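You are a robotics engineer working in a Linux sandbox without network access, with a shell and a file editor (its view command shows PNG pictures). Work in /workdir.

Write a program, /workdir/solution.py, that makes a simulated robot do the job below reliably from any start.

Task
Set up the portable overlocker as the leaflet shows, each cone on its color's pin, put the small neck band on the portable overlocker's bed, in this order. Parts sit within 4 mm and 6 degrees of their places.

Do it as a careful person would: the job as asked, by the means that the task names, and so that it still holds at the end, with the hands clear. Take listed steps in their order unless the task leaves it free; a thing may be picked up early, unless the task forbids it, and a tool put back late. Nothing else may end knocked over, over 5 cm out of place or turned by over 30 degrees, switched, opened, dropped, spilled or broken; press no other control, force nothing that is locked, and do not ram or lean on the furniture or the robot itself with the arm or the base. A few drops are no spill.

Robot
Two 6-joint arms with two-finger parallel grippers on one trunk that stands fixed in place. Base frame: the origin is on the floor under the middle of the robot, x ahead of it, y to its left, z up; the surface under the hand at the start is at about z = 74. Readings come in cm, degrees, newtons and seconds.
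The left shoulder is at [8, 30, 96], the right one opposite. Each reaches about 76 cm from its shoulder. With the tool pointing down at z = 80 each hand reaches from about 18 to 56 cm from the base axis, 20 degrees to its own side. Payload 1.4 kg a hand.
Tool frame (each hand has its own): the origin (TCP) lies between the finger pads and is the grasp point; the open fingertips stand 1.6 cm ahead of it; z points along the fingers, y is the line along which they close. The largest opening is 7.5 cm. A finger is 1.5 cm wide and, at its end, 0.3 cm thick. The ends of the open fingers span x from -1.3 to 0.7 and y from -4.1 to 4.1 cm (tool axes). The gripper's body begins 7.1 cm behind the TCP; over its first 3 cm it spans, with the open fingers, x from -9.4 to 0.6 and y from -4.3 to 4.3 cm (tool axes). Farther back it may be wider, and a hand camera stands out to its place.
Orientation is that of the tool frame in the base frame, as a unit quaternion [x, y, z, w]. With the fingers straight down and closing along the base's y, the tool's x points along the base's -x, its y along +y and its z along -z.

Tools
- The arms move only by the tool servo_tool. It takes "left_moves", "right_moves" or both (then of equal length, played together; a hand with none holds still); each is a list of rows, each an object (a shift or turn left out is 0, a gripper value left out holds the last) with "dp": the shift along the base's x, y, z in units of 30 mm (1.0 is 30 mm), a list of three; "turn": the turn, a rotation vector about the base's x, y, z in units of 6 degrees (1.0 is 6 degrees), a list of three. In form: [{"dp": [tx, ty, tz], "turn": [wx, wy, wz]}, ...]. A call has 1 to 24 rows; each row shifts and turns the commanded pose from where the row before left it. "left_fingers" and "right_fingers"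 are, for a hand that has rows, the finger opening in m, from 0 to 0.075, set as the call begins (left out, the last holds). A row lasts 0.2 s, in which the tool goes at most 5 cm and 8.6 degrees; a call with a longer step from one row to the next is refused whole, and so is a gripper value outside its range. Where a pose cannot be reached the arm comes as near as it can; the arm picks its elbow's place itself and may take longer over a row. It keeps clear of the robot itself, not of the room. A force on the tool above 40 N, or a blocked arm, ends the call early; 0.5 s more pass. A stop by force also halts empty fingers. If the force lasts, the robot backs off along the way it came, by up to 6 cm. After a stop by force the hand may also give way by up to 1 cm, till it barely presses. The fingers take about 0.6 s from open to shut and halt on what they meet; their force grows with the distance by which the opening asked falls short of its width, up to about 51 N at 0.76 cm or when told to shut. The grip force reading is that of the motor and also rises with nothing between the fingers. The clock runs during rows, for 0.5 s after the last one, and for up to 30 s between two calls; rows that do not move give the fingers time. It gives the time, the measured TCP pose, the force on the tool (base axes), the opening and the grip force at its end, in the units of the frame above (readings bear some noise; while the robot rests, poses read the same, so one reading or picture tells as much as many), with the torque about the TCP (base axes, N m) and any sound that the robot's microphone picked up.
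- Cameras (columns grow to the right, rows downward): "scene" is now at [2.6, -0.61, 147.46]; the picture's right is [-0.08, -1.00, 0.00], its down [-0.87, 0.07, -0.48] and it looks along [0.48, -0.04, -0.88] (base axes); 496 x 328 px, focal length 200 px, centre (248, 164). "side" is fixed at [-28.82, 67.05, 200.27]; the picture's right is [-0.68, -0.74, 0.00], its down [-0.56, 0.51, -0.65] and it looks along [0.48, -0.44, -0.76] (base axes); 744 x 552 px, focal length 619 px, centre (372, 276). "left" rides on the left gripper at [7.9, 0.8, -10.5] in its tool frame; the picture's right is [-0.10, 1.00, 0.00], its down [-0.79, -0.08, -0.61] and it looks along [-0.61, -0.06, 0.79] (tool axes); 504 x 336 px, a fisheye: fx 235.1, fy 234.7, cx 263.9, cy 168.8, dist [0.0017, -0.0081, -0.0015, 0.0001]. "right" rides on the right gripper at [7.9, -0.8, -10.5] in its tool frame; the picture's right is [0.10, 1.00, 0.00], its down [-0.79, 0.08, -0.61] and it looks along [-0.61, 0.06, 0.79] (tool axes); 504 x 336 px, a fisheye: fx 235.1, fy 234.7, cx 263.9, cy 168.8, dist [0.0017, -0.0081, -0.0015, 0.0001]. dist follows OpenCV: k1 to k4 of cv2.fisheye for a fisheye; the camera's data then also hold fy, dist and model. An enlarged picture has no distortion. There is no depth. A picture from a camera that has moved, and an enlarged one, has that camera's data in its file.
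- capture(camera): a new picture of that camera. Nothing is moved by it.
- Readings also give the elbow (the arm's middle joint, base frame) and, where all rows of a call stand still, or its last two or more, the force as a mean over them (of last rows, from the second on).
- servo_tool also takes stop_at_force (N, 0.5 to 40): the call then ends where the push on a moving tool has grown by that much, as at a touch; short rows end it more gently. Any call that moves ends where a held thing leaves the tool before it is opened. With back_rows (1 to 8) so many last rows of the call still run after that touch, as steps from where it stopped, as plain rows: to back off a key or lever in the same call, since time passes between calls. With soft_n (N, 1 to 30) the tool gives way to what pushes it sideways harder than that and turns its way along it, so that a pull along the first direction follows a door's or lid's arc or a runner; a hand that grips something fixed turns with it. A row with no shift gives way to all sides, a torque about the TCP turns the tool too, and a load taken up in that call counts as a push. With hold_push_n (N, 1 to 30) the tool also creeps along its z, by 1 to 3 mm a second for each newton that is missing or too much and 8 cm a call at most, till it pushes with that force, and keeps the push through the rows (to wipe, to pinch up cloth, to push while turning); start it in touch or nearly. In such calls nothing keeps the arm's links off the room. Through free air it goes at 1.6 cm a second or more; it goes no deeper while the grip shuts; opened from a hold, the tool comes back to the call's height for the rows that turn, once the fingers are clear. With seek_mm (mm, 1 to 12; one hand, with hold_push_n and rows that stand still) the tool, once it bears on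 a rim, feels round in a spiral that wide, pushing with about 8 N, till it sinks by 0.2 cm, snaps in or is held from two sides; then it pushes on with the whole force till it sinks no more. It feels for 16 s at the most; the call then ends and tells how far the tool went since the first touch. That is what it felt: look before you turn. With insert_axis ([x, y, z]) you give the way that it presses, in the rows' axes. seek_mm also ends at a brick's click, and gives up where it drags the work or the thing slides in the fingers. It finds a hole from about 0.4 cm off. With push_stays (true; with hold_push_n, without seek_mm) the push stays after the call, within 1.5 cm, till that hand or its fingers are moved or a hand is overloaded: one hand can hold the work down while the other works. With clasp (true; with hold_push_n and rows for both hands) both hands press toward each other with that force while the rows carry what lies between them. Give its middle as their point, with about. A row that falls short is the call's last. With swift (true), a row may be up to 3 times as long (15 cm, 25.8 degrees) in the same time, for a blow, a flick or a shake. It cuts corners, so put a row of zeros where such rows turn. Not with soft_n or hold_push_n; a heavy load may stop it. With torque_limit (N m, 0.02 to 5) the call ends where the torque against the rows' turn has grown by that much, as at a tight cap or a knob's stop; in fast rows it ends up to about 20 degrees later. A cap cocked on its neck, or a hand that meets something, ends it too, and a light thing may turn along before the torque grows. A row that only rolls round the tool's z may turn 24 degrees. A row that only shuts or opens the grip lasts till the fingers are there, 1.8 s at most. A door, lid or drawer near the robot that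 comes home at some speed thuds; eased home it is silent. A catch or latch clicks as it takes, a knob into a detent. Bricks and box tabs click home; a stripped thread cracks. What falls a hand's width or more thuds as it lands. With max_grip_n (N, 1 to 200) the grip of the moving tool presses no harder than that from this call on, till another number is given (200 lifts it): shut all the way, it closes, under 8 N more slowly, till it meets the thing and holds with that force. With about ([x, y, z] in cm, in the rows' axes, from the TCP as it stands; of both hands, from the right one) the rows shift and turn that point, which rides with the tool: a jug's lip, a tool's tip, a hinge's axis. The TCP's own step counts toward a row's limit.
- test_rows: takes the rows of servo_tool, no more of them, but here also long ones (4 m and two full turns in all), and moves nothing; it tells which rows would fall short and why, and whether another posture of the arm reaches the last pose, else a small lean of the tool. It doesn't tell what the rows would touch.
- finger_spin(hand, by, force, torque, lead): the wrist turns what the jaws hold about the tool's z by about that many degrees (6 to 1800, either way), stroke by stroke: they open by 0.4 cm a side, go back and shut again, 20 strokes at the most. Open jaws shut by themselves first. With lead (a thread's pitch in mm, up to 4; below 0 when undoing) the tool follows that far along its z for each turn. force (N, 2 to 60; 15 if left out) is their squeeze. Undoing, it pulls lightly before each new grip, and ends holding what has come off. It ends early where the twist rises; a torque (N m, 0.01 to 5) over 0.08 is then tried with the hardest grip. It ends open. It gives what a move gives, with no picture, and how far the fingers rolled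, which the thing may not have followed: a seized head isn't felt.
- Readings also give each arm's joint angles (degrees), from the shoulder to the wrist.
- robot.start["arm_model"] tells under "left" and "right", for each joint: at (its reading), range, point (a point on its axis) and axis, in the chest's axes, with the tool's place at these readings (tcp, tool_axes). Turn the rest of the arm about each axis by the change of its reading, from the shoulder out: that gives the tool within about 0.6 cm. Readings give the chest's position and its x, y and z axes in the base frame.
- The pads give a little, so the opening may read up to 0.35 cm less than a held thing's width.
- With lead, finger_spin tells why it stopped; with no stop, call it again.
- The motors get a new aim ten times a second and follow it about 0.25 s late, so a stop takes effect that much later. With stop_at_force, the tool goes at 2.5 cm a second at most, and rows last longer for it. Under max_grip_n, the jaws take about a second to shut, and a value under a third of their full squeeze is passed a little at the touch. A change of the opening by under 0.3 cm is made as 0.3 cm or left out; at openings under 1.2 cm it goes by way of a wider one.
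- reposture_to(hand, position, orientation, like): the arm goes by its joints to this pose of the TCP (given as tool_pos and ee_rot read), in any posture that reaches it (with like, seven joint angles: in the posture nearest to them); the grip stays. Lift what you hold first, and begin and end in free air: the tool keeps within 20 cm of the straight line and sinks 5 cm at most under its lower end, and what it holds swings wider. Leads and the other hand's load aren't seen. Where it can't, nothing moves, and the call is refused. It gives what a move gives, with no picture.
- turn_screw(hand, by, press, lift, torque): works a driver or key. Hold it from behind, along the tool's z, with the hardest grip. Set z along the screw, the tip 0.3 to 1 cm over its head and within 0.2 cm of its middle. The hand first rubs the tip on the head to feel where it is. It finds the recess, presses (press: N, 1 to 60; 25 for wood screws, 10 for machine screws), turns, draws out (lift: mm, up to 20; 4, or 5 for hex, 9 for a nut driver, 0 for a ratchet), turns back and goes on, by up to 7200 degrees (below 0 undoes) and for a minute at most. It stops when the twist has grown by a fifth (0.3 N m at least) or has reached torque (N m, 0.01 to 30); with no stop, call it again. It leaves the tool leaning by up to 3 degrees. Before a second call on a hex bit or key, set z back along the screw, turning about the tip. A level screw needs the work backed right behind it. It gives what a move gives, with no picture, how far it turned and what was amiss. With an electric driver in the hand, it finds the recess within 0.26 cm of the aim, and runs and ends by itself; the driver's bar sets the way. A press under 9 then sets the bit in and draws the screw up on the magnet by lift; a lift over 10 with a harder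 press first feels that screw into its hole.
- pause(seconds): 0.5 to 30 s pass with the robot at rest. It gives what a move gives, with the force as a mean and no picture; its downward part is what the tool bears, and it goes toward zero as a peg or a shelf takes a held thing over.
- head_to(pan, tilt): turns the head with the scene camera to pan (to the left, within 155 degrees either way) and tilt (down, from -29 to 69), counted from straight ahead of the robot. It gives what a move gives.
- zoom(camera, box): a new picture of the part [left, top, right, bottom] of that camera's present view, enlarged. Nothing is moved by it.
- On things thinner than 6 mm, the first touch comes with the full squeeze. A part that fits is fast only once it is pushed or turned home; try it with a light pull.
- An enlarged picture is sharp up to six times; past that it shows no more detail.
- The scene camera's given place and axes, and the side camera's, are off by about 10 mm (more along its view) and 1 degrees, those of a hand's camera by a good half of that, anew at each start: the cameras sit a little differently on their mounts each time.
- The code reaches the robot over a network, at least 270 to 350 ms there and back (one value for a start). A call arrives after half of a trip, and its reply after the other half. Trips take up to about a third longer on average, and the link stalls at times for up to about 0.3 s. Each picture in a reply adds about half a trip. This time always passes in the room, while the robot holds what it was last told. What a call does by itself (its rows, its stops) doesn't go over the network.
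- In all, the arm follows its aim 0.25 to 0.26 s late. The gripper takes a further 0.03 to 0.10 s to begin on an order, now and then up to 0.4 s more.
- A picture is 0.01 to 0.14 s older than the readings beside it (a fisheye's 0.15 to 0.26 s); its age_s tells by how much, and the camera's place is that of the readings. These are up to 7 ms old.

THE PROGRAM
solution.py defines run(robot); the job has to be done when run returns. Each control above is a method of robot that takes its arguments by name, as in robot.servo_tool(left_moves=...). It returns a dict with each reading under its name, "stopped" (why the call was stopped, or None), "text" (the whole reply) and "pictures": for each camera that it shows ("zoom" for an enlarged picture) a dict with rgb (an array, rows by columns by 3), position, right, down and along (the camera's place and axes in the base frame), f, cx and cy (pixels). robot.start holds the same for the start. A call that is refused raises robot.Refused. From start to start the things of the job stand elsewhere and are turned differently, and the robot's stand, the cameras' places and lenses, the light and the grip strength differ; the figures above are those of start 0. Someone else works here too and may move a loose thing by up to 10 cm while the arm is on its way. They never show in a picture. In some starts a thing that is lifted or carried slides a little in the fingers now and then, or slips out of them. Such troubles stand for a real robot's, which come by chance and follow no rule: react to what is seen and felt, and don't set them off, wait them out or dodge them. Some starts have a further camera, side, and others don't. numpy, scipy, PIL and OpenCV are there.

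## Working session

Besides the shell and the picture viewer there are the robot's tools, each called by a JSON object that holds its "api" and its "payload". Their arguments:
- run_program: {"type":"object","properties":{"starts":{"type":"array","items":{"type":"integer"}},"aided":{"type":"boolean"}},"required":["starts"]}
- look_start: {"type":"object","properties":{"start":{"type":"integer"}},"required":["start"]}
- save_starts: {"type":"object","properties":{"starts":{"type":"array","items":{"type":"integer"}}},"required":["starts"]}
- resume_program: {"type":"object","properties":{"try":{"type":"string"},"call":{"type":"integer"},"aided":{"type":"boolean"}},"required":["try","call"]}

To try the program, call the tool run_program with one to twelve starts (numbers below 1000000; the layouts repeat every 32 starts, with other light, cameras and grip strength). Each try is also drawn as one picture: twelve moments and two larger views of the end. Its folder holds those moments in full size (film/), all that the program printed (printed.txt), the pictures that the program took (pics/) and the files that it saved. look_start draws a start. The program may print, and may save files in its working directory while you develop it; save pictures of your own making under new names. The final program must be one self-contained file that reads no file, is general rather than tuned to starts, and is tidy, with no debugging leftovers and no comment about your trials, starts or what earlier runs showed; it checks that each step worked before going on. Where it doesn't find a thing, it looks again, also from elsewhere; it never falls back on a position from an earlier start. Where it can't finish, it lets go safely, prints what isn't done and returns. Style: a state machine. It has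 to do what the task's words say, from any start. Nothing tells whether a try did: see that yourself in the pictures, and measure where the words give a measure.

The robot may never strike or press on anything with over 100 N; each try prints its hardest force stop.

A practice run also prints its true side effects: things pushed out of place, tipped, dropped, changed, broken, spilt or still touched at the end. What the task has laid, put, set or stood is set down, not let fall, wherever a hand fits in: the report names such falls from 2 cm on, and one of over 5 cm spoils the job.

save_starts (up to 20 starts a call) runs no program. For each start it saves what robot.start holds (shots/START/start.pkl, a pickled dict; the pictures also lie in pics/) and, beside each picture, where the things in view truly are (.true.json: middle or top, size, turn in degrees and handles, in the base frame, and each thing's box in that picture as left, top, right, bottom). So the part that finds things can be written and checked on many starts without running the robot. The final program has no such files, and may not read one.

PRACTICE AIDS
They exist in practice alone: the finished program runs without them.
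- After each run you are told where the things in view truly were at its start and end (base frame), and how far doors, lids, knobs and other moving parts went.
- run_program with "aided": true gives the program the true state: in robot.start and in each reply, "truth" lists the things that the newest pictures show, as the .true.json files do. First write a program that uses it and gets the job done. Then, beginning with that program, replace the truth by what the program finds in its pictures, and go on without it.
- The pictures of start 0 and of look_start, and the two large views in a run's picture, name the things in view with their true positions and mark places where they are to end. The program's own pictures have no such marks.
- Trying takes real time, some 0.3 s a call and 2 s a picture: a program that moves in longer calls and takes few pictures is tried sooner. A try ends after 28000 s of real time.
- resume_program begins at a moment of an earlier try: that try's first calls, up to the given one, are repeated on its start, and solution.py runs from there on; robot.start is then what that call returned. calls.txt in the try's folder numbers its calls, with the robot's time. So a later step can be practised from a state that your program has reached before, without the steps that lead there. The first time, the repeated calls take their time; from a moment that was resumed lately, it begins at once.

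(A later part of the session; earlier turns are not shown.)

```bash
cd /workdir && cat src/i_robot.py src/j_bench.py
```

```text
# --------------------------------------------------------------------------- driving the robot

STILL = {'dp': [0, 0, 0]}
MAX_ROWS = 24
PANORAMA_SCALE = 3


def row_of(twist):
    return {'dp': [float(v) / 3 for v in twist[:3]], 'turn': [float(v) / 6 for v in twist[3:]]}


def exposed_like(whole, tile):
    """The pixels of an enlarged picture, made as bright as they are in the whole one."""
    rgb, scale = np.asarray(tile['rgb'], np.float32), tile['f'] / whole.f[0]
    warp = np.c_[scale * np.eye(2), np.array([tile['cx'], tile['cy']]) - 0.5 - scale * whole.c]
    model = cv2.warpAffine(whole.image, warp, rgb.shape[1::-1], borderMode=cv2.BORDER_REPLICATE)
    wanted, present = (cv2.GaussianBlur(image.mean(2), (0, 0), 25) + 1 for image in (model, rgb))
    return np.clip(rgb * (wanted / present)[..., None], 0, 255).astype(np.uint8)


class Arm(Reach):
    """An arm with its gripper and camera."""

    def __init__(self, rig, name, side):
        super().__init__(side)
        self.rig, self.name, self.joints = rig, name, None
        self.note(rig.robot.start)
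        self.mount = self.given_mount = self.reading.inv() @ Picture(rig.robot.start['pictures'][name]).given
        self.white, self.calibrated = None, False
        self.exit = None  # the pose to which the hand draws back from close quarters

    def note(self, reply):
        """Takes over the readings; what was learnt of the last posture fades as the arm leaves it."""
        turn = Rotation.from_quat(reply[self.name + '_ee_rot']).as_matrix()
        self.reading = Pose(reply[self.name + '_tool_pos'], turn)
        self.opening, self.force = reply[self.name + '_opening'], np.array(reply[self.name + '_force'])
        before, self.joints = self.joints, joints_for(self.side, self.reading.p, self.reading.R)[0][0]
        if before is not None and norm(self.joints - before) > 0.15:
            fading = np.ones(len(self.errors))
            fading[-6:] = 0.9 * np.exp(-norm(self.joints - before) / 40)
            self.errors = self.errors * fading
            self.doubt = self.doubt * np.outer(fading, fading) + np.diag(1 - fading ** 2)

    @property
    def modes(self):
        return Posture(self.side, self.joints).error_modes()[0]

    @property
    def tool(self):
        return self.reading.moved(self.modes @ self.errors)

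    def bodies(self):
        """The hand, and the links with the camera, where they are now."""
        centres, radii = self.balls(self.joints, self.opening)
        chosen = np.r_[:len(LINK_RADII), -5:0]
        return [Body(hand_shapes(round(self.opening, 1)), self.tool), Body([Balls(centres[0, chosen], radii[chosen])])]

    def send(self, rows, opening=None, **options):
        if opening is not None:
            options[self.name + '_fingers'] = float(np.clip(opening, 0, MAX_OPENING)) / 100
        return self.rig.call('servo_tool', **{self.name + '_moves': rows}, **options)

    def fingers(self, opening, **options):
        return self.send([STILL] * 3, opening, **options)

    def follow(self, path, speed):
        """Runs along joint waypoints at about speed cm a row, slower at ends and bends; tells if the hand arrived."""
        fine = np.vstack([a + np.outer(np.arange(50) / 50, b - a) for a, b in zip(path, path[1:])] + [path[-1]])
        posture = Posture(self.side, fine)
        turns = np.linalg.norm(spin_of(posture.R[1:] @ posture.R[:-1].transpose(0, 2, 1)), axis=1)
        steps = np.maximum(np.linalg.norm(np.diff(posture.p, axis=0), axis=1), turns / 2) / speed
        done = np.cumsum(steps) - steps / 2
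        legs = np.diff(posture.p[::50], axis=0)
        bends = [done[50 * k] for k in range(1, len(legs)) if angle_between(legs[k - 1], legs[k]) > 40]
        steps = steps / np.clip(np.sqrt(np.abs(done[:, None] - [0, *bends, steps.sum()]).min(1) / 1.5), 0.35, 1)
        clock = np.r_[0, np.cumsum(steps)]
        ticks = np.linspace(0, clock[-1], int(clock[-1]) + 2)[1:]
        posture = Posture(self.side, np.array([np.interp(ticks, clock, column) for column in fine.T]).T)
        poses = [Pose(p, R) for p, R in zip(posture.p, posture.R)]
        for batch in np.array_split(np.arange(len(poses)), -(-len(poses) // MAX_ROWS)):
            stops = [self.reading] + [poses[k] for k in batch]
            reply = self.send([row_of(a.twist_to(b)) for a, b in zip(stops, stops[1:])])
            miss = self.reading.twist_to(stops[-1])
            if reply['stopped'] or norm(miss[:3]) > 1.5 or norm(miss[3:]) > 4:
                return False
        return True

    def twist_to(self, target):
        """The change of the reading that brings the true tool to the target."""
        posture = Posture(self.side, self.joints_to(target.p[None], target.R[None])[0])
        return self.reading.twist_to(Pose(posture.p[0], posture.R[0]))

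    def glide(self, target, speed=1.5, **options):
        """Goes straight to the target at speed cm a row."""
        twist = self.twist_to(target)
        count = min(int(max(norm(twist[:3]), norm(twist[3:]) / 2.5) / speed) + 1, MAX_ROWS)
        return self.send([row_of(twist / count)] * count, **options)

    def settle(self, target, point=(0, 0, 0), within=0.08, **options):
        """Glides to the target, and again while the given point of the hand lies off."""
        for _ in range(3):
            if self.glide(target, **options)['stopped']:
                return False
            if norm(self.tool(point) - target(point)) < within:
                break
        return norm(self.tool(point) - target(point)) < 0.6

    def picture(self):
        picture = Picture(self.rig.call('capture', camera=self.name)['pictures'][self.name], self.white)
        picture.blockers = [self.bodies()[0], *self.rig.other(self).bodies()]
        self.place(picture)
        return picture

    def close_up(self, picture, point, half):
        """An enlargement round a point of the picture that was just taken."""
        centre = np.clip(picture.project(point), half, np.array(picture.free.shape[::-1]) - half)
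        enlarged = Picture(self.rig.enlarged(self.name, centre - half, 2 * half), picture.white)
        enlarged.blockers = list(picture.blockers)
        self.place(enlarged)
        return enlarged

    def place(self, picture):
        """Gives a picture that was taken in the present posture its true place."""
        picture.pose = (picture.given @ self.given_mount.inv()).moved(self.modes @ self.errors) @ self.mount
        picture.blockers[0] = self.bodies()[0]

    def find_mount(self, picture):
        """Finds from the fingers' outline where the camera truly sits; tells how well that fitted."""
        picture.pose, blockers, picture.blockers = self.given_mount, picture.blockers, []
        fit = fit_pose(Body(finger_edges(self.opening)), [picture], spread(0.55, 0.4), pivot=self.given_mount.p)
        picture.blockers = blockers
        return fit.quality, fit.pose.inv() @ self.given_mount

    def learn(self, picture, landmark, others):
        """Corrects the error modes by how a body of known place lies in the hand's picture."""
        modes, tool = self.modes, self.tool
        doubt = modes @ self.doubt @ modes.T
        unsure = np.trace(doubt[:3, :3]) > 0.15 or np.trace(doubt[3:, 3:]) > 0.8
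        fit = fit_pose(landmark, [picture], doubt, others, tool.p, search=unsure)
        if fit.quality < 0.35 or fit.agreed < 40:
            return fit
        twist = tool.twist_to(landmark.pose @ fit.pose.inv() @ tool)
        link = self.doubt @ modes.T
        self.errors = self.errors + link @ np.linalg.solve(doubt, twist)
        self.doubt = self.doubt - link @ fit.information @ np.linalg.solve(np.eye(6) + doubt @ fit.information, link.T)
        self.place(picture)
        return fit


class Rig:
    """The robot's arms and its scene camera."""

    def __init__(self, robot):
        self.robot = robot
        self.arms = [Arm(self, 'left', 1), Arm(self, 'right', -1)]
        self.askew = Pose()  # the scene camera's true pose in its given one

    def other(self, arm):
        return self.arms[arm is self.arms[0]]

    def call(self, control, **arguments):
        reply = getattr(self.robot, control)(**arguments)
        if 'left_tool_pos' in reply:
            for arm in self.arms:
                arm.note(reply)
        return reply

    def enlarged(self, camera, corner, size):
        return self.call('zoom', camera=camera, box=[float(v) for v in np.r_[corner, corner + size]])['pictures']['zoom']

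    def panorama(self, points):
        """One sharp picture of the scene camera that holds these points, put together from enlarged ones."""
        whole = Picture(self.call('capture', camera='scene')['pictures']['scene'])
        pixels, size = whole.project(points), np.array(whole.free.shape[::-1])
        low, high = np.clip(pixels.min(0), 0, size), np.clip(pixels.max(0), 0, size)
        tile = size / PANORAMA_SCALE
        counts = np.clip(np.ceil((high - low) / tile - 0.1), 1, PANORAMA_SCALE).astype(int)
        corner = np.clip((low + high - counts * tile) / 2, 0, size - counts * tile)
        tiles = [[self.enlarged('scene', corner + tile * (column, row), tile) for column in range(counts[0])]
                 for row in range(counts[1])]
        picture = Picture({**tiles[0][0], 'rgb': np.vstack([np.hstack([exposed_like(whole, t) for t in row]) for row in tiles])})
        picture.pose = picture.given @ self.askew
        picture.blockers = [body for arm in self.arms for body in arm.bodies()]
        return picture


# --------------------------------------------------------------------------- what is known of the bench

PARKED = np.array([0, -20, 61, 69, 0, 0.0])
HEAD_POSES = ((0, 55), (20, 50), (-20, 50))
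SURE = 0.6  # the likeness from which on a sighting is trusted
FIELD = [(x, y, z) for x, z in ((17, TABLE_TOP), (80, TABLE_TOP), (66, TABLE_TOP + 29)) for y in (-80, 80)]


class Setback(Exception):
    """A step did not work as planned."""


class Part:
    """A thing of the job: loose, in an arm's hand at its grip, or in its seat on the machine."""

    def __init__(self, name, kind):
        self.name, self.kind, self.pose = name, kind, None
        self.arm = self.grasp = self.grip = self.seat = None
        self.score, self.seen_close, self.last_pose = 0.0, False, None

    def lose(self):
        self.last_pose = self.pose or self.last_pose
        self.pose = self.arm = self.grasp = self.grip = self.seat = None

    @property
    def body(self):
        return self.kind.body.at(self.pose)

    @property
    def middle(self):
        return self.pose(self.kind.middle)

    def ride(self):
        """Moves the part to where the hand has it now."""
        self.pose = self.arm.tool @ self.grip


class Bench:
    """The table with all on it, as the cameras show it."""

    def __init__(self, robot, parts):
        self.rig, self.parts = Rig(robot), parts
        self.machine = self.table = self.block = None
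        self.heaps, self.low_heaps, self.spots = [], [], None
        self.room = Body([Box((0, 130), (-130, 130), (60, TABLE_TOP)), Box((-9, 15.5), (-45, 45), (60, 84)),
                          Lathe(-5.5, 0, [(4.5, 80), (4.5, 160)])])
        self.generator = np.random.default_rng(0)
        self.heaps_yield = False
        self.mistakes = []  # kinds and places of faint sightings that a close look did not bear out

    def things(self, without=None):
        """The parts and the tree's block."""
        bodies = [part.body for part in self.parts if part.pose and part is not without]
        in_block = self.block and without and without.pose and norm(without.pose.p[:2] - self.block.pose.p[:2]) < 1.5
        return bodies + ([self.block] if self.block and not in_block else [])

    def scenery(self, without=None):
        heaps = self.low_heaps if self.heaps_yield else self.heaps
        return [self.room, *([self.machine] if self.machine else []), *self.things(without), *heaps]

    def obstacles(self, arm, without=None):
        other = self.rig.other(arm)
        return self.scenery(without) + [other.body(other.joints, other.opening)]

    def load(self, arm):
        return next((part for part in self.parts if part.arm is arm), None)

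    # ----- moving through free space

    def travel_to(self, arm, joints, speed=3.2):
        """Takes the arm round all obstacles to a posture."""
        held = self.load(arm)
        course = Course(arm, arm.joints, joints, arm.opening, self.obstacles(arm, held), held and held.grip(held.kind.skin))
        path = course.find() if course.end_gaps[1] > -0.3 else None
        if path is None:
            raise Setback('no free way for the %s arm' % arm.name)
        arrived = arm.follow(path, speed)
        if held:
            held.ride()
        if not arrived:
            raise Setback('the %s arm did not arrive' % arm.name)

    def go(self, arm, tool):
        joints, room = arm.joints_to(tool.p[None], tool.R[None])
        if room[0] < -1:
            raise Setback('out of reach of the %s arm' % arm.name)
        self.travel_to(arm, joints[0])

    def unfold(self, arm):
        """Draws the hand back and up before anything is known of the table."""
        arm.fingers(3.0)
        foot = arm_base(arm.side) * [1, 1, 0]
        arm.glide(Pose(foot + 24 * unit((arm.tool.p - foot) * [1, 1, 0]) + max(arm.tool.p[2], 91) * Z, arm.tool.R), 2.5)
        arm.glide(arm.tool.shifted(12 * Z), 2.5)
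        if not arm.follow([arm.joints, np.r_[arm.joints[0], PARKED[1:]], PARKED], 3.2):
            raise Setback('the %s arm did not get clear of the table' % arm.name)

    def park(self, arm):
        if travel(arm.joints, PARKED) > 3:
            self.travel_to(arm, PARKED)

    # ----- the scene camera

    def survey(self):
        """Finds the machine, the loose parts and what else is on the table."""
        picture = self.rig.panorama(FIELD)
        self.locate_machine(picture)
        if self.table is None:
            self.table = table_in(picture)
            (_, far), (right, left) = self.table
            self.room = Body(self.room.shapes + [Box((-60, 130), (right - 30, right), (0, 200)),
                                                 Box((30, 130), (left + 5, left + 30), (0, 200)),
                                                 Box((far, far + 30), (-130, 130), (0, 200))])
        for part in self.parts:
            if part.pose and not part.seat and not part.arm:
                score, pose = sight(picture, part.kind, part.pose, [self.machine, *self.things(part)])
                part.seen_close = False
                if score < max(0.65 * part.score, 0.3):
                    part.lose()
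                elif norm(pose(part.kind.middle) - part.middle) > 0.8:
                    part.pose = pose
        self.locate_lost(picture)
        area = self.unexplained(picture)
        blobs = clutter_in(picture, self.table, area)
        self.heaps, self.low_heaps = ([heap_over(picture, pixels, slope) for pixels in blobs] for slope in (2.2, 0.5))
        self.spots = bare_spots(picture, self.table, area)
        return picture

    def locate_machine(self, picture):
        """Finds the machine; the first time, its standing level on the table tells how the camera sits."""
        body = self.machine or Body(machine_shapes())
        fit = self.machine and fit_pose(body, [picture], spread(0.3, 0.4), self.things(), body.pose(MACHINE_MIDDLE), False)
        if not fit or fit.quality < 0.6:
            fit = find_machine(picture, body)
            if not fit or fit.quality < 0.45:
                raise Setback('the overlocker is not in sight')
            fit = fit_pose(body.at(fit.pose), [picture], spread(0.7, 1), pivot=fit.pose(MACHINE_MIDDLE), search=False)
        level = upright(np.r_[fit.pose(MACHINE_MIDDLE)[:2], TABLE_TOP + MACHINE_MIDDLE[2]], fit.pose.yaw) @ Pose(-MACHINE_MIDDLE)
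        if not self.machine:
            picture.pose = level @ fit.pose.inv() @ picture.pose
            self.rig.askew = picture.given.inv() @ picture.pose
        if not self.machine or norm(level.p - body.pose.p) > 0.4 or abs(wrap(level.yaw - body.pose.yaw)) > 0.8:
            self.machine = body.at(level)
        for part in self.parts:
            if part.seat:
                part.pose = self.machine.pose @ part.seat

    def unexplained(self, picture):
        return ~np.any([picture.silhouette(body, 3) for body in [self.machine, *self.things(), *picture.blockers]], axis=0)

    def locate_lost(self, picture):
        """Searches the picture for the parts whose places are not known."""
        for kind in dict.fromkeys(part.kind for part in self.parts if not part.pose):
            lost = [part for part in self.parts if part.kind is kind and not part.pose]
            found = sightings(picture, kind, self.table, self.unexplained(picture), [self.machine, *self.things()], len(lost))
            for score, pose in found:
                taken = [part.middle for part in self.parts if part.pose]
                taken += [place for other, place in self.mistakes if other is kind and score < SURE]
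                if lost and score > 0.33 and all(norm(pose(kind.middle) - place) > 3 for place in taken):
                    part = lost.pop()
                    part.pose, part.score, part.seen_close = pose, score, False
                    if kind.stand and pose.tilt < 10:
                        self.block = Body(kind.stand, pose)

    def doubt_place(self, part):
        """Forgets where a part was thought to be, after a close look did not show it there."""
        if part.score < SURE:
            self.mistakes.append((part.kind, part.middle))
        part.lose()

    # ----- the hands' cameras

    def viewpoint(self, arm, points, distances, taste=None, without=None):
        """A posture from which the arm's camera sees the points from such a distance, or None."""
        draw, count = self.generator, 2000
        R = about(2, draw.uniform(-130, 130, count)) @ about(1, -draw.uniform(0, 85, count)) @ POINTING_DOWN
        R = R @ about(2, draw.normal(0, 20, count))
        eyes = points.mean(0) - draw.uniform(*distances, (count, 1)) * (R @ arm.mount.R @ unit([0, -0.33, 1]))
        joints, room = arm.joints_to(eyes - R @ arm.mount.p, R)
        eyes, joints = eyes[room > 10], joints[room > 10]
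        costs = travel(joints, arm.joints) / 60 + (joints[:, 4] / 80) ** 2 + (taste(joints, eyes) if taste else 0)
        best, order = (np.inf, None), np.argsort(costs)[:300]
        if len(order):
            order = order[arm.clearance(joints[order], arm.opening, self.obstacles(arm)) >= FAR - 0.01]
        blockers = self.obstacles(arm, without)[1:]
        for k in order[:60]:
            if costs[k] < best[0]:
                hidden = np.any([body.hides(points, eyes[k]) for body in blockers], axis=0).mean()
                if hidden < 0.7 and costs[k] + 5 * hidden < best[0]:
                    best = costs[k] + 5 * hidden, joints[k]
        return best[1]

    def hand_look(self, arm):
        """A picture of the hand's camera, placed by the machine in it as far as that shows."""
        picture, held = arm.picture(), self.load(arm)
        arm.learn(picture, self.machine, self.things())
        if held:
            held.ride()
        return picture

    def look_at(self, points, distances, taste=None, without=None):
        """A picture of the points from a free hand that is brought there for it, or None."""
        for arm in sorted(self.rig.arms, key=lambda arm: -arm.side * points[:, 1].mean()):
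            if not self.load(arm):
                self.park(self.rig.other(arm))
                joints = self.viewpoint(arm, points, distances, taste, without)
                if joints is not None:
                    self.travel_to(arm, joints)
                    return self.hand_look(arm)
        return None

    def search(self, part):
        """Looks down on the table piece by piece, from where the part was last; tells if it turned up."""
        lost = [other for other in self.parts if other.kind is part.kind and not other.pose]
        start = part.last_pose.p if part.last_pose else self.machine.pose.p + 20 * X
        rows = np.arange(self.table[0, 0] + 9, self.table[0, 0] + 50, 17)
        spots = np.array(list(product(rows, np.linspace(*self.table[1] + [12, -12], 6), [TABLE_TOP + 3])))
        for spot in sorted(spots, key=lambda spot: norm(spot - start)):
            points = spot + 6 * np.array([X, Y, -X, -Y])
            picture = self.look_at(points, (28, 42), lambda joints, eyes: -4 * unit(eyes - spot)[:, 2])
            if picture:
                self.locate_lost(picture)
            if any(other.pose for other in lost):
                return True
        return False

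    def calibrate(self, arm):
        """Finds the camera's mount and colour cast, then the arm's errors, from a few views of the machine."""
        marks = self.machine.pose([(x, 0, PLATE_TOP + 1) for x in (-12.2, -5.2, 5.2)] + [(-7, y, BED_TOP + 1) for y in (-10, -22)])

        def novelty(joints, eyes):
            modes = Posture(arm.side, joints).error_modes()
            return -0.5 * np.log(np.einsum('nij,jk,nik->n', modes, arm.doubt, modes)) + 3 * ramp(eyes[:, 2], 112, 100)

        mounts, whites, good = [], [], 0
        arm.fingers(3.0)
        for view in range(9):
            joints = self.viewpoint(arm, marks, (30, 44 + 3 * view), novelty)
            if joints is None:
                continue
            self.travel_to(arm, joints)
            picture = arm.picture()
            whites.append(picture.white)
            if len(mounts) < 3:
                mounts.append(arm.find_mount(picture))
                arm.mount = max(mounts, key=lambda m: m[0])[1]
                arm.place(picture)
            good += arm.learn(picture, self.machine, self.things()).quality > 0.5
            if good == 4:
                arm.white, arm.calibrated = np.median(whites, 0), True
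                return
        raise Setback('the %s camera does not find the machine' % arm.name)

    def refit(self, part, pictures, covariance, search=False):
        """Fits a part to the pictures; tells how well its outline agreed."""
        if part.kind.round:
            flat = turned(np.diag([1, 1, 1, 1, 1, 0.01]), part.pose.R)
            covariance = flat @ covariance @ flat
        fit = fit_pose(part.body, pictures, covariance, [self.machine, *self.things(part)], part.middle, search)
        if fit.quality > 0.25:
            part.pose = fit.pose
            if part.arm:
                part.grip = part.arm.tool.inv() @ part.pose
        return fit.quality

    def table_stops(self, part):
        """Poses in which the part may be put down on bare table near where it is."""
        (points, room), kind, chosen = self.spots, part.kind, []
        needed = np.hypot(*np.sort(np.ptp(kind.skin, axis=0))[1:] / 2) + 1.5
        distance = np.linalg.norm(points - part.middle, axis=1) + 3 * np.abs(points[:, 0] - 35)
        for point in points[np.argsort(distance)][room[np.argsort(distance)] > needed]:
            if len(chosen) < 4 and all(norm(point - other) > 7 for other in chosen):
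                chosen.append(point)
        return [Pose(point + rest.p - R @ kind.middle * [1, 1, 0], R)
                for point in chosen for rest in kind.rests[bool(kind.stand):] for R in kind.turnings(rest, 30)]

    def air_stops(self, part):
        """Poses in free air between the arms, where one may hand the part to the other."""
        kind, stops = part.kind, []
        for x, y, R in product((27, 34), (-20, -8, 4, 16), kind.turnings(kind.rests[0], 30)):
            pose = Pose((x, y, TABLE_TOP + 23) - R @ kind.middle, R)
            gaps = np.full(len(kind.skin), FAR)
            for body in self.scenery(part):
                body.limit(pose(kind.skin), gaps)
            if gaps.min() >= FAR:
                stops.append(pose)
        return stops
```

```bash
cd /workdir && cat src/k_skills.py src/l_job.py
```

```text
# --------------------------------------------------------------------------- the skills

RETRY_SHIFTS = np.array([(0, 0, 0), (0, 0, 0), (0.18, 0, 0), (-0.18, 0, 0), (0, 0.15, 0), (0, -0.15, 0), (0.35, 0, 0), (-0.35, 0, 0)])


class Hands(Bench):
    """What the arms can do with the parts."""

    def find_close(self, part, arm, doubt, search):
        if self.refit(part, [self.hand_look(arm)], doubt, search) < 0.35:
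            if not part.arm:
                self.doubt_place(part)
            raise Setback('the %s is not where it was' % part.name)

    def approach(self, part, arm, grasp, site):
        """Brings the open hand before the part and finds the part from there; tells if it lies as planned."""
        arm.fingers(grasp.opening, max_grip_n=200)
        self.go(arm, site.tool.shifted(site.way))
        before, tilt = part.pose, 7 if part.kind.round else 1.5
        self.find_close(part, arm, spread(0.3, 2) if part.seen_close else spread((0.6, 0.6, 0.4), (tilt, tilt, 3)), True)
        as_planned = norm(part.middle - before(part.kind.middle)) < 1.2 and norm(before.twist_to(part.pose)[3:]) < 7
        as_planned, part.seen_close = as_planned or part.seen_close, True
        return as_planned

    def close_in(self, part, arm, hold, way):
        """Brings the open hand by sight to its hold, a pose in the part's frame."""
        arm.exit = arm.tool
        if not arm.settle((part.pose @ hold).shifted(0.38 * way), within=0.2, stop_at_force=15):
            raise Setback('the hand did not get to the %s' % part.name)
        self.find_close(part, arm, spread(0.2, 1.5), False)
        tool = part.pose @ hold
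        if part.kind.soft:
            tool = Pose(tool.p + 0.6 * Z, spin_onto(part.pose.R[:, 2], Z) @ tool.R)
        if not arm.settle(tool, within=0.15, stop_at_force=12):
            raise Setback('the hand met something at the %s' % part.name)

    def grip(self, part, arm, grasp, hold):
        """Shuts the fingers on the part, which is then this arm's load; cloth is gathered along the table."""
        if part.kind.soft:
            arm.glide(arm.tool.shifted(-2.5 * Z), 0.3, stop_at_force=5)
            arm.send([STILL] * 5, 0, hold_push_n=3, insert_axis=[0, 0, -1], max_grip_n=part.kind.squeeze)
            part.pose = (arm.tool @ hold.inv()).shifted(0.5 * Z)
        else:
            arm.fingers(0, max_grip_n=part.kind.squeeze)
        if not grasp.holds(arm.opening):
            arm.fingers(grasp.opening)
            raise Setback('the grasp missed the %s' % part.name)
        centring = (hold.inv()(part.kind.middle) - arm.tool.local(part.middle))[1] * Y
        part.arm, part.grasp, part.grip = arm, grasp, (arm.tool.inv() @ part.pose).shifted(centring)
        part.ride()

    def release(self, part):
        part.arm.fingers(part.grasp.opening)
        part.arm = part.grasp = part.grip = None

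    def lift(self, part, height):
        arm = part.arm
        stopped = arm.glide(arm.tool.shifted(height * Z), 0.8)['stopped']
        part.ride()
        if stopped:
            self.release(part)
            raise Setback('the %s did not come up' % part.name)
        arm.exit = None

    def let_go(self, part, way):
        """Opens the hand and draws it back."""
        arm = part.arm
        self.release(part)
        arm.exit = arm.tool.shifted(way)
        self.withdraw(arm)

    def withdraw(self, arm):
        """Takes the hand out of close quarters, if it is in any."""
        target, arm.exit = arm.exit, None
        stopped = target and arm.glide(target, 1.2)['stopped']
        if self.load(arm):
            self.load(arm).ride()
        if stopped:
            raise Setback('the %s hand met something as it drew back' % arm.name)

    def see_held(self, part, search=False):
        """Finds with the hand's own camera how the part lies in it; cloth is only felt."""
        arm = part.arm
        if arm.opening < SHUT or part.kind.soft and not part.grasp.holds(arm.opening):
            raise Setback('the %s has slipped out' % part.name)
        picture = self.hand_look(arm)
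        if part.kind.soft:
            return
        for width in (1, 3, 7):
            doubt = turned(spread(width * np.array([0.25, 0.08, 0.25]), width * np.array([1.5, 3, 1.5])), arm.tool.R)
            if self.refit(part, [picture], doubt, search or width > 1) > 0.3:
                return
        raise Setback('the %s is not in the hand as it was' % part.name)

    def watcher(self, part, point):
        """A way to find the held part's foot near the point from two sides, with the other hand's camera."""
        arm, postures, bearings = self.rig.other(part.arm), [], []
        marks = point + np.outer([0.3, 1.2, 2.2], Z)

        def taste(joints, eyes):
            views = unit(eyes - point)
            alike = sum(ramp(views @ bearing, 0.6, 0.95) for bearing in bearings)
            return 6 * alike + 2 * ramp(views[:, 2], 0.6, 0.95) + np.linalg.norm(eyes - point, axis=1) / 12

        for _ in range(2):
            joints = self.viewpoint(arm, marks, (14, 34), taste, part)
            if joints is not None:
                p, R = arm.true_poses(Posture(arm.side, joints))
                postures.append(joints)
                bearings.append(unit(Pose(p[0], R[0])(arm.mount.p) - point))
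        if not postures:
            return lambda: self.see_held(part)

        def watch():
            pictures = [part.arm.picture()] if len(postures) < 2 else []
            for joints in sorted(postures, key=lambda posture: travel(posture, arm.joints)):
                if travel(joints, arm.joints) > 1.5:
                    self.travel_to(arm, joints)
                picture = self.hand_look(arm)
                pictures += [picture, arm.close_up(picture, point + 1.5 * Z, 60)]
            if self.refit(part, pictures, spread(0.4, 1.5), search=True) < 0.3:
                raise Setback('the %s is not in the hand as it was' % part.name)

        return watch

    @staticmethod
    def tool_for(part, goal, near):
        """The tool pose, close to near in its turn, that puts the held part at the goal."""
        now = near.R @ part.grip.R
        if part.kind.round:
            R = spin_onto(now[:, 2], goal.R[:, 2]) @ now
        else:
            R = max(goal.R @ part.kind.symmetries, key=lambda option: np.trace(option.T @ now))
        return Pose(goal.p, R) @ part.grip.inv()

    def line_up(self, part, goal, within, look):
        """Brings the held part to the goal by sight."""
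        for _ in range(4):
            target = self.tool_for(part, goal, part.arm.tool)
            miss = part.pose.twist_to(target @ part.grip)
            if norm(miss[:2]) < within and abs(miss[2]) < 0.3 and norm(miss[3:]) < 1.5:
                return
            if not part.arm.settle(target, part.grip.p, 0.7 * within, stop_at_force=15):
                raise Setback('the %s did not get over its place' % part.name)
            part.ride()
            look()

    def lower(self, part, goal, force):
        """Lowers the held part till it rests; tells how far over the goal that is."""
        arm = part.arm
        arm.exit = arm.exit or arm.tool
        arm.glide(self.tool_for(part, goal.shifted(-0.3 * Z), arm.tool), 0.45, stop_at_force=force)
        part.ride()
        return part.pose.p[2] - goal.p[2]

    def put_down(self, part, goal):
        """Lowers the held part onto a level top."""
        for force in (5, 8, 8):
            if self.lower(part, goal, force) < 0.4:
                break
        else:
            raise Setback('the %s meets something on its way down' % part.name)
        if not part.kind.soft:
            self.lower(part, goal.shifted(-0.7 * Z), 4)

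    def insert(self, part, step, goal):
        """Lines the held part up over its guide and lowers it to its seat; where it meets the rim, it tries again."""
        over, arm = goal.shifted((step.mouth + 0.7) * Z), part.arm
        look = self.watcher(part, goal.p + step.mouth * Z) if step.watched else lambda: self.see_held(part)
        sight_line = upright(0 * Z, heading(part.pose.p - arm.tool(arm.mount.p)))
        for attempt, shift in enumerate(sight_line(RETRY_SHIFTS)):
            if attempt or step.watched:
                look()
            self.line_up(part, over.shifted(shift), step.play, look)
            for force in (5, 8, 12):
                height = self.lower(part, goal.shifted(shift), force)
                if height < step.drop + 0.35:
                    if step.watched:
                        arm.settle(self.tool_for(part, goal.shifted(0.05 * Z), arm.tool), within=0.06, stop_at_force=10)
                    return
                if abs(height - step.mouth) < 0.5:
                    break
            self.lift(part, max(step.mouth + 0.7 - height, 0.3))
        raise Setback('the %s does not go in' % part.name)


# --------------------------------------------------------------------------- the job

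class Step:
    """A part of this kind goes to its seat, a pose in the machine's frame.

    It meets its guide mouth above the seat, has to be within play there, and is let go at most drop above the seat.
    The other hand watches a part that is held far from its foot.
    """

    def __init__(self, name, kind, seat, mouth, play, drop=0.0, watched=False):
        self.name, self.kind, self.seat = name, kind, seat
        self.mouth, self.play, self.drop, self.watched = mouth, play, drop, watched
        self.part, self.setbacks = None, 0

    def seats(self, part, goal):
        """Whether the part, as it was last seen, sits at the goal."""
        miss = goal.local(part.middle) - part.kind.middle
        turn = max(part.pose.tilt, 0 if part.kind.round else abs(wrap(part.pose.yaw - goal.yaw, 180)))
        if part.kind.soft:
            return norm(miss[:2]) < 1.8 and abs(miss[2]) < 1.5 and turn < 20
        return norm(miss[:2]) < 0.45 + 0.03 * part.kind.middle[2] and abs(miss[2]) < 0.6 and turn < 6


def leaflet():
    """The stages of the job in their order; within a stage the order is free."""
    holder = holder_kind()
    return [
        [Step('bed extension', extension_kind(), upright((-13.1, -17, BASE_TOP), 90), 1.4, 0.08, drop=1.4)],
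        [Step('trim catcher', catcher_kind(), Pose((*TRAY, 1.2)), 1.05, 0.08)],
        [Step('cone holder', holder, Pose((x, 0, PLATE_TOP)), 7.5, 0.1) for x in PINS.values()],
        [Step(colour + ' cone', cone_kind(colour), Pose((x, 0, 3.9)), 7.1, 0.25) for colour, x in PINS.items()],
        [Step('thread tree', tree_kind(), Pose((0, 0, PLATE_TOP)), 3.2, 0.1, watched=True)],
        [Step('neck band', band_kind(), upright((-11, -17, BED_TOP), 90), 3.0, 0.5)]]


State = Enum('State', 'START SURVEY CALIBRATE PLAN SEARCH APPROACH GRASP CARRY SEAT SET_DOWN HAND_OVER CHECK '
                      'RECOVER PUT_AWAY GIVE_UP END')
SETBACKS_A_STEP = 10


class Job:
    """The state machine; each state has a method that does its work and returns the next state."""

    def __init__(self, robot):
        self.robot, self.stages = robot, leaflet()
        self.steps = [step for stage in self.stages for step in stage]
        self.hands = Hands(robot, [Part(step.name, step.kind) for step in self.steps])
        self.arms = self.hands.rig.arms
        self.step, self.part, self.leg, self.hold = self.steps[0], None, None, None
        self.setbacks_in_hand = 0

    def run(self):
        state = State.START
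        while state is not State.END:
            try:
                state = getattr(self, state.name.lower())()
            except (Setback, self.robot.Refused) as trouble:
                print('setback:', trouble)
                self.step.setbacks += 1
                state = State.RECOVER if self.step.setbacks < SETBACKS_A_STEP + 5 else State.END
        undone = [step.name for step in self.steps if not step.part]
        print('not done: ' + ', '.join(undone) if undone else 'all done')

    @property
    def goal(self):
        return self.hands.machine.pose @ self.step.seat

    @property
    def held(self):
        return next((part for part in self.hands.parts if part.arm), None)

    def start(self):
        for arm in self.arms:
            self.hands.unfold(arm)
        return State.SURVEY

    def survey(self):
        if not self.hands.machine:
            pan, tilt = HEAD_POSES[self.step.setbacks % len(HEAD_POSES)]
            self.hands.rig.call('head_to', pan=pan, tilt=tilt)
        for arm in self.arms:
            self.hands.park(arm)
        self.hands.survey()
        if all(step.part for step in self.steps):
            return State.END
        return State.PLAN if all(arm.calibrated for arm in self.arms) else State.CALIBRATE

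    def calibrate(self):
        for arm in self.arms[::-1]:
            if not arm.calibrated:
                self.hands.calibrate(arm)
                self.hands.park(arm)
        return State.PLAN

    def plan(self):
        """Chooses the next step of the present stage, a part for it, and the first leg of its way."""
        hands = self.hands
        steps = next(todo for stage in self.stages for todo in [[step for step in stage if not step.part]] if todo)
        busy = [self.held] if self.held else [part for part in hands.parts if part.seen_close and part.pose and not part.seat]
        for hands.heaps_yield, self.step in product((False, True), steps):
            parts = [part for part in busy or hands.parts if part.kind is self.step.kind and part.pose and not part.seat]
            for self.part in sorted(parts, key=lambda part: -part.pose.p[0]):
                self.leg = self.planner().plan(hands.table_stops(self.part), hands.air_stops(self.part))
                if self.leg:
                    return State.CARRY if self.part.arm else State.APPROACH
        for self.step, self.part in product(steps, hands.parts):
            if self.part.kind is self.step.kind and not self.part.pose and not busy:
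                return State.SEARCH
        self.step = steps[0]
        raise Setback('no way to bring the %s to its place' % self.step.name)

    def planner(self):
        part, step = self.part, self.step
        held = part.arm and Hold(part.arm, part.grasp.at(part.grip.inv()), None, 0.0)
        return Planner(self.arms, part.kind, part.pose, self.goal.shifted(step.drop * Z), step.mouth - step.drop + 1,
                       self.hands.scenery(part), held)

    def search(self):
        if not self.hands.search(self.part):
            self.step.setbacks += 3
            raise Setback('the %s is nowhere to be seen' % self.part.name)
        return State.PLAN

    def approach(self):
        hands, part, leg = self.hands, self.part, self.leg
        hands.park(hands.rig.other(leg.arm))
        self.hold = part.pose.inv() @ leg.pick.tool
        as_planned = hands.approach(part, leg.arm, leg.grasp, leg.pick)
        return State.CHECK if self.step.seats(part, self.goal) else State.GRASP if as_planned else State.PLAN

    def grasp(self):
        hands, part, leg = self.hands, self.part, self.leg
        hands.close_in(part, leg.arm, self.hold, leg.pick.way)
        hands.grip(part, leg.arm, leg.grasp, self.hold)
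        self.setbacks_in_hand = 0
        hands.lift(part, part.kind.lift)
        hands.see_held(part, search=True)
        return State.CARRY

    def carry(self):
        hands, part, leg = self.hands, self.part, self.leg
        hands.park(hands.rig.other(leg.arm))
        rise = self.step.mouth - self.step.drop + 2 if leg.final else 0 if leg.taker else part.kind.lift
        hands.go(leg.arm, hands.tool_for(part, leg.target.shifted(rise * Z), leg.place.tool))
        hands.see_held(part, search=True)
        if leg.final:
            return State.SEAT
        self.step.setbacks += 1
        return State.HAND_OVER if leg.taker else State.SET_DOWN

    def seat(self):
        if self.part.kind.soft:
            self.hands.put_down(self.part, self.goal)
        else:
            self.hands.insert(self.part, self.step, self.goal)
        self.hands.let_go(self.part, self.leg.place.way)
        self.part.pose = self.part.pose.shifted(-self.step.drop * Z)
        return State.CHECK

    def check(self):
        """Looks whether the part sits in its seat, and in doubt looks again from elsewhere."""
        hands, part, goal = self.hands, self.part, self.goal
        part.seen_close, part.score = False, 0.0
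        doubt = spread((1, 1, 0.2), (2, 2, 6)) if part.kind.soft else spread((0.25, 0.25, 0.4), 2)
        picture = hands.hand_look(self.leg.arm)
        for width in (1, 2, 4):
            if picture and hands.refit(part, [picture], width ** 2 * doubt, True) > 0.3 and self.step.seats(part, goal):
                self.step.part, part.seat, part.pose = part, self.step.seat, goal
                return State.SURVEY
            picture = width < 4 and hands.look_at(part.pose(part.kind.skin[:12]), (20, 36), without=part)
        raise Setback('the %s does not sit in its place' % part.name)

    def set_down(self):
        self.hands.put_down(self.part, self.leg.target)
        self.hands.let_go(self.part, self.leg.place.way)
        self.part.score = 0.0
        return State.SURVEY

    def hand_over(self):
        hands, part, giver, taker = self.hands, self.part, self.leg.arm, self.leg.taker
        hold, opening = self.leg.target.inv() @ taker.site.tool, part.grasp.opening
        if not part.kind.round and (part.pose.R.T @ self.leg.target.R)[0, 0] < 0:
            hold = Pose(R=spin(180 * Z)) @ hold
        part.seen_close = False
        hands.approach(part, taker.arm, taker.grasp, taker.site)
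        hands.close_in(part, taker.arm, hold, taker.site.way)
        hands.grip(part, taker.arm, taker.grasp, hold)
        giver.fingers(opening)
        giver.exit, taker.arm.exit = giver.tool.shifted(self.leg.place.way), None
        hands.withdraw(giver)
        hands.see_held(part, search=True)
        hands.park(giver)
        return State.PLAN

    def recover(self):
        """Takes stock after a setback: a part that fell is lost, and one that keeps making trouble is put away."""
        if self.held and self.held.arm.opening < SHUT:
            self.held.lose()
        for arm in sorted(self.arms, key=lambda arm: self.hands.load(arm) is not None):
            self.hands.withdraw(arm)
        if self.leg:
            self.leg.grasp.cost += 0.3
        self.setbacks_in_hand += 1
        spent = self.step.setbacks >= SETBACKS_A_STEP
        if self.held and (spent or self.setbacks_in_hand > 1) and self.step.setbacks < SETBACKS_A_STEP + 2:
            return State.PUT_AWAY
        return State.GIVE_UP if spent else State.SURVEY

    def put_away(self):
        """Sets the held part down on the table, or back into its stand, so that it can be taken anew."""
        hands, part = self.hands, self.held
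        self.part = part
        hands.park(hands.rig.other(part.arm))
        in_stand = [hands.block.pose] if part.kind.stand else []
        for stop in in_stand + sorted(hands.table_stops(part), key=lambda stop: stop.tilt // 10):
            planner = self.planner()
            site = best_site(part.arm, part.kind, planner.held.grasp, stop, part.kind.lift,
                             [body for body in planner.obstacles if body is not hands.block or stop not in in_stand])
            if site:
                hands.go(part.arm, site.tool.shifted(part.kind.lift * Z))
                if stop in in_stand:
                    hands.insert(part, self.step, stop)
                else:
                    hands.put_down(part, stop)
                hands.let_go(part, site.way)
                part.score = 0.0
                return State.RECOVER
        raise Setback('no place to put the %s down' % part.name)

    def give_up(self):
        """Lowers what is still held till it rests, lets go, and takes the arms away."""
        part = self.held
        if part:
            part.arm.glide(part.arm.tool.shifted((TABLE_TOP - min(part.pose(part.kind.skin)[:, 2]) - 0.5) * Z), stop_at_force=6)
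            self.hands.let_go(part, APPROACH * unit(Z - part.arm.tool.R[:, 2]))
        for arm in self.arms:
            self.hands.park(arm)
        return State.END


def run(robot):
    Job(robot).run()
```

```bash
cd /workdir && cat dev/build.py dev/dbg.py 2>/dev/null | head -250; ls dev; cat dev/lg; cat dev/replay.py dev/bench.py dev/lib.py
```

```text
import glob,sys,base64,pickle
s=''.join(open(f).read() for f in sorted(glob.glob('/workdir/src/[a-z]_*.py')))
for f in sys.argv[1:]:
    if '@' in f:
        run,call=f.split('@'); d=glob.glob(f'/workdir/runs/{run}*')[0]
        st=pickle.load(open('/workdir/shots/0/start.pkl','rb')); st={k:v for k,v in st.items() if k.startswith(('left','right','pictures'))}
        st['pictures']={k:{**v,'rgb':v['rgb'][:40,:40].copy()} for k,v in st['pictures'].items() if k in('left','right')}
        s+=f'\nRESUME=({call},{base64.b64encode(open(f"{d}/snap{call}.pkl","rb").read())})\nRESUME_START=pickle.loads(base64.b64decode({base64.b64encode(pickle.dumps(st))}))\n'
    else: s+='\n\n'+open('/workdir/dev/'+f+'.py').read()
open('/workdir/solution.py','w').write(s); compile(s,'solution.py','exec'); print(s.count('\n'),'lines',len(s)//1000,'kB')
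import pickle,time,traceback,os
np.set_printoptions(suppress=True,precision=2,linewidth=200)
T0=time.time(); DBG={'n':0,'truth':None,'calls':0}; LOGF=open('log.txt','w')
def say(*a): print(f'[{DBG["calls"]}|{DBG.get("clock",0):.0f}|{time.time()-T0:.0f}]',*a,flush=True,file=LOGF)
_call=Rig.call
def call(self,control,**kw):
    try: r=_call(self,control,**kw)
    except Exception as e: say('REFUSED',control,e); raise
    DBG['calls']+=1; DBG['clock']=r.get('clock',DBG.get('clock',0))
    if r.get('truth') and r.get('pictures'): DBG['truth']=r['truth']
    if r.get('stopped'): say('STOPPED',str(r['stopped'])[:110])
    if 'sound' in r.get('text','').lower(): say('SOUND',[l for l in r['text'].split('\n') if 'sound' in l.lower()])
    DBG['last']=r
    return r
Rig.call=call
def overlay(pic,bodies,tag,others=(),scale=2):
    im=cv2.resize((255*(pic.rgb[...,::-1]/255.)**.75).astype(np.uint8),None,fx=scale,fy=scale,interpolation=cv2.INTER_CUBIC)
    for b in bodies:
        e=Edges(pic,b,[o for o in bodies if o is not b]+list(others),b.pose.p)
        for u,w in zip(e.pixels,e.crease):
            cv2.circle(im,tuple(np.round(((u+.5)*scale-.5)*8).astype(int)),6,(255,255,0) if w else (255,0,255),-1,cv2.LINE_AA,3)
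    cv2.imwrite(f'o{DBG["calls"]:04d}_{tag}.jpg',im,[1,85])
def true_machine():
    for t in DBG['truth'] or []:
        if 'top' in t: DBG['M']=upright(t['top'],t['yaw'])@Pose((11,17,-9.5))
    return DBG.get('M')
def versus(bench,part):
    M=true_machine()
    if M is None: return ''
    mine=bench.machine.pose.local(part.middle); C=[t for t in DBG['truth'] if t['name'].split()[-1]==part.name.split()[-1] and 'centre' in t]
    if not C: return 'untold'
    t=min(C,key=lambda t:norm(M.local(t['centre'])-mine))
    return f"err {mine-M.local(t['centre'])} true tilt {t.get('tilt')} yaw {t.get('yaw')}"
_refit=Bench.refit
def refit(self,part,pictures,cov,search=False):
    b=part.pose; q=_refit(self,part,pictures,cov,search); d=b.twist_to(part.pose)
    say(f'refit {part.name} q{q:.2f} at',self.machine.pose.local(part.pose.p),f't{part.pose.tilt:.1f} y{part.pose.yaw:.1f} d{norm(d[:3]):.2f}/{norm(d[3:]):.1f}',versus(self,part))
    for i,p in enumerate(pictures): overlay(p,[part.body,self.machine],part.name.split()[-1]+str(i),self.things(part))
    return q
Bench.refit=refit
_learn=Arm.learn
def learn(self,pic,lm,others):
    b=self.tool; f=_learn(self,pic,lm,others); d=b.twist_to(self.tool)
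    if (f.quality<.5 and f.agreed>15) or norm(d[:3])>.3 or norm(d[3:])>.6 or not self.calibrated: say(f'learn {self.name} q{f.quality:.2f} n{f.agreed:.0f}',d)
    if not self.calibrated: overlay(pic,[lm],'cal',others,1)
    return f
Arm.learn=learn
_fm=Arm.find_mount
def fm(self,pic):
    q,m=_fm(self,pic); say(f'mount {self.name} q{q:.2f}',self.given_mount.twist_to(m),pic.white); return q,m
Arm.find_mount=fm
_survey=Bench.survey
def survey(self):
    p=_survey(self); overlay(p,[self.machine]+[q.body for q in self.parts if q.pose],'survey',scale=1)
    lost=[q.name for q in self.parts if not q.pose]; say('survey M',self.machine.pose.p,f'{self.machine.pose.yaw:.1f}','lost',lost,'heaps',len(self.heaps))
    return p
Bench.survey=survey
_lower=Hands.lower
def lower(self,part,goal,force):
    h=_lower(self,part,goal,force); say(f'lower F{force} h {h:.2f}',goal.local(part.pose.p)[:2],part.arm.force); return h
Hands.lower=lower
_grip=Hands.grip
def grip(self,part,arm,grasp,hold):
    try: _grip(self,part,arm,grasp,hold)
    finally: say('grip',arm.opening,'of',grasp.width)
Hands.grip=grip
def traced(name):
    f=getattr(Job,name)
    def g(self):
        if name not in('plan','survey'): say('==',name.upper(),self.step.name)
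        try: r=f(self)
        except Setback as e: say('!! SETBACK',e); raise
        if name=='plan':
            l=self.leg; d=lambda s:s and f'{s.cost:.1f}(t{angle_between(s.tool.R[:,2],-Z):.0f} h{heading(s.tool.R[:,2]):.0f})'
            say(f'== PLAN {self.step.name} {l.cost:.1f} {l.arm.name} w{l.grasp.width}',self.part.pose.p,d(l.pick),d(l.place),'final' if l.final else f'via {l.target.p} {l.target.yaw:.0f}/{l.target.tilt:.0f}','air' if l.taker else '','yield' if self.hands.heaps_yield else '')
        return r
    setattr(Job,name,g)
for _s in State:
    if _s is not State.END: traced(_s.name.lower())
def txt(r): return (r['text'].split('clock')[0]+'|'+r['text'].split('head pan')[1][20:]).replace('\n',' ')[:600]
FITS=[]; _fit=fit_pose
def fit_pose(body,pictures,covariance,others=(),pivot=None,search=True):
    pics=[(int(p.rgb.sum()),p.pose,p.white,list(p.blockers)) for p in pictures]
    f=_fit(body,pictures,covariance,others,pivot,search)
    if pictures[0].rgb.shape[1]<600: FITS.append(dict(call=DBG['calls'],pics=pics,body=body,cov=covariance,others=list(others),pivot=pivot,search=search,fit=f,truth=DBG['truth']))
    return f
def dump():
    import sys,types
    m=types.ModuleType(__name__); m.__dict__.update(globals()); sys.modules[__name__]=m
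    pickle.dump(FITS,open('fits.pkl','wb'))
_run=run
def run(robot):
    try: _run(robot)
    finally: dump(); print(f'real {time.time()-T0:.0f}s, cpu {time.process_time():.0f}s, {DBG["calls"]} calls')
SETBACKS_A_STEP=int(5)
import io,base64
def snapshot(job):
    import sys,types
    m=types.ModuleType(__name__); m.__dict__.update(globals()); sys.modules[__name__]=m
    kinds=[s.kind for s in job.steps]
    class P(pickle.Pickler):
        def persistent_id(s,o):
            if o is job.robot: return 'robot'
            if isinstance(o,Kind): return kinds.index(o)
    with open(f'snap{DBG["calls"]}.pkl','wb') as f: P(f).dump(job.__dict__)
def restore(job,data):
    kinds=[s.kind for s in job.steps]; robot=job.robot
    class U(pickle.Unpickler):
        def persistent_load(s,k): return robot if k=='robot' else kinds[k]
        def find_class(s,m,n): return globals()[n] if n in globals() and not m.startswith(('numpy','scipy','builtins','copyreg')) else super().find_class(m,n)
    job.__dict__.update(U(io.BytesIO(data)).load())
_plan=Job.plan
def plan(self):
    snapshot(self); return _plan(self)
Job.plan=plan
RESUME=None
_init=Job.__init__
def init(self,robot):
    if RESUME is None: return _init(self,robot)
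    class Fake: start=RESUME_START
    _init(self,Fake); self.robot=robot; restore(self,base64.b64decode(RESUME[1])); DBG['calls']=RESUME[0]
    Job.start=lambda self:State.PLAN
Job.__init__=init
aid.py
arm1.py
arm2.py
ba1.py
ba2.py
bench.py
build.py
dbg.py
ed.py
feas.py
feas2.py
fing1.py
grip0.py
kin0.py
lg
lib.py
mach0.py
mont.py
pfit.py
pick0.py
replay.py
sv.py
svtest.py
view0.py
x1.py
x10.py
x2.py
x3.py
x4.py
x5.py
x6.py
x7.py
x8.py
x9.py
#!/bin/bash
# usage: lg RUN [grep -v patterns...]
f=$(ls -d /workdir/runs/$1*/ | head -1)log.txt; shift
a=(); for p in "$@"; do a+=(-e "$p"); done
grep -v -e STOPPED -e '== [AGC]' -e '== SEAT' "${a[@]}" $f | sed 's/true tilt/T/; s/cone holder/holder/; s/  */ /g; s/\[ /[/g' | cut -c1-135
exec(open('/workdir/dev/lib.py').read())
class Mouth(Patch): pass
class U(pickle.Unpickler):
    def find_class(self,m,n): return globals()[n] if n in globals() and not m.startswith(('numpy','scipy','builtins','copyreg')) else super().find_class(m,n)
class Run:
    def __init__(s,d):
        s.d=glob.glob(f'/workdir/runs/{d}*')[0]; s.fits=U(open(s.d+'/fits.pkl','rb')).load(); s.files={}
        for f in glob.glob(s.d+'/pics/*.png'):
            if 'scene' not in f and 'side' not in f: s.files[int(cv2.imread(f).sum())]=f
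    def pics(s,r):
        out=[]
        for key,pose,white,bl in r['pics']:
            f=s.files[key]; d=json.load(open(f[:-3]+'json')); d['rgb']=cv2.imread(f)[...,::-1].copy()
            p=Picture(d,white); p.pose=pose; p.blockers=bl; out.append(p)
        return out
    def at(s,call): return [r for r in s.fits if r['call']==call]
def is_machine(r): return len(r['body'].shapes)>20
def show(pics,body,others,out,reach=4,half=60,scale=6):
    ims=[]
    for p in pics:
        e=Edges(p,body,others,body.pose.p); off,cl=e.measure(reach)
        im=cv2.resize((255*(p.rgb[...,::-1]/255.)**.7).astype(np.uint8),None,fx=scale,fy=scale,interpolation=cv2.INTER_CUBIC)
        T=lambda u:tuple(np.round((u+.5)*scale-.5).astype(int))
        for u,n,o,c in zip(e.pixels,e.normals,off,cl):
            cv2.circle(im,T(u),1,(255,0,255),-1); cv2.line(im,T(u),T(u+o*n),(0,255,0) if c>.3 else (0,200,255) if c>.1 else (0,0,255),1); cv2.circle(im,T(u+o*n),2,(0,255,0) if c>.3 else (0,200,255) if c>.1 else (0,0,255),-1)
        c=(e.pixels.min(0)+e.pixels.max(0))/2; h=max(half,int(np.ptp(e.pixels,axis=0).max()/2+8))
        x,y=(c*scale).astype(int); im=cv2.copyMakeBorder(im,*[h*scale]*4,0)[y:y+2*h*scale,x:x+2*h*scale]
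        ims.append(cv2.resize(im,(600,600),interpolation=cv2.INTER_AREA))
    return ims
exec(open('/workdir/dev/replay.py').read())
def kind_of(r):
    b=r['body']; h=b.bounds()[1][2] if b.solids else 0
    return 'machine' if is_machine(r) else {3.4:'holder',11.3:'cone',7.3:'extension',4.0:'catcher',28.4:'tree'}.get(round(h,1))
def fresh(r):
    k=kind_of(r)
    return Body(cone_shapes(r['body'].shapes[0].colour) if k=='cone' else globals()[k+'_shapes'](),r['body'].pose)
def cases(run):
    R=Run(run); TM=None; cam=None
    for r in R.fits:
        for t in r['truth'] or []:
            if 'top' in t: TM=upright(t['top'],t['yaw'])@Pose((11,17,-9.5))
        k=kind_of(r)
        if k in(None,'machine') or not r['others']: continue
        M=r['others'][0].pose; mid=np.mean(r['body'].bounds(),0)
        C=[M(TM.local(t['centre'])) for t in r['truth'] if t['name'].split()[-1]==k and 'centre' in t]
        if not C: continue
        yield R,r,k,min(C,key=lambda c:norm(c-r['fit'].pose(mid))),mid
def bench(run,f,kinds=None,verbose=False,perturb=0):
    res={}; g=np.random.default_rng(1); t=0
    for R,r,k,true,mid in cases(run):
        if kinds and k not in kinds: continue
        P=R.pics(r); b=fresh(r)
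        if perturb: b=b.at(b.pose.moved(perturb*np.linalg.cholesky(r['cov'])@g.standard_normal(6),r['pivot']))
        t0=time.time(); fit=f(b,P,r['cov'],r['others'],b.pose(mid),r['search']); t+=time.time()-t0
        e=fit.pose(mid)-true; res.setdefault(k,[]).append((*e,norm(e),fit.quality,norm(r['fit'].pose(mid)-true)))
        if verbose: print(r['call'],k,r['search'],e,f'q{fit.quality:.2f} n{fit.agreed:.0f}','was',r['fit'].pose(mid)-true)
    for k,v in res.items():
        v=np.array(v); print(k,len(v),'mean',v[:,:3].mean(0),'rms',np.sqrt((v[:,:3]**2).mean(0)),f'max {v[:,3].max():.2f} q {v[:,4].mean():.2f} min {v[:,4].min():.2f} | was rms {np.sqrt((v[:,5]**2).mean()):.2f} now {np.sqrt((v[:,3]**2).mean()):.2f}')
    print(f'{t:.1f}s')
import glob,os
import resource; resource.setrlimit(resource.RLIMIT_AS,(3000<<20,3000<<20)); os.environ["OPENBLAS_NUM_THREADS"]="1"
for f in sorted(glob.glob('/workdir/src/[a-z]_*.py')): exec(compile(open(f).read(),f,'exec'))
import pickle,sys,time,json
sys.path.insert(0,'/workdir/dev')
from mont import mont
np.set_printoptions(suppress=True,precision=2,linewidth=170)
def draw(pic,bodies,scale=1,others=(),gamma=1,shade=True):
    im=(255*(pic.rgb[...,::-1]/255.)**gamma).astype(np.uint8)
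    if shade: im[pic.free==0,1]=np.minimum(im[pic.free==0,1],235)+20
    im=cv2.resize(im,None,fx=scale,fy=scale,interpolation=cv2.INTER_CUBIC)
    for b in bodies:
        e=Edges(pic,b,[o for o in bodies if o is not b]+list(others),b.pose.p)
        for u,w in zip(e.pixels,e.crease):
            cv2.circle(im,tuple(np.round(((u+.5)*scale-.5)*8).astype(int)),7,(255,255,0) if w else (255,0,255),-1,cv2.LINE_AA,3)
    return im
def load(f): return pickle.load(open(f,'rb'))
def first(d): return list(d['pictures'].values())[0]
def toolpose(d,h): return Pose(d[h+'_tool_pos'],Rotation.from_quat(d[h+'_ee_rot']).as_matrix())
```

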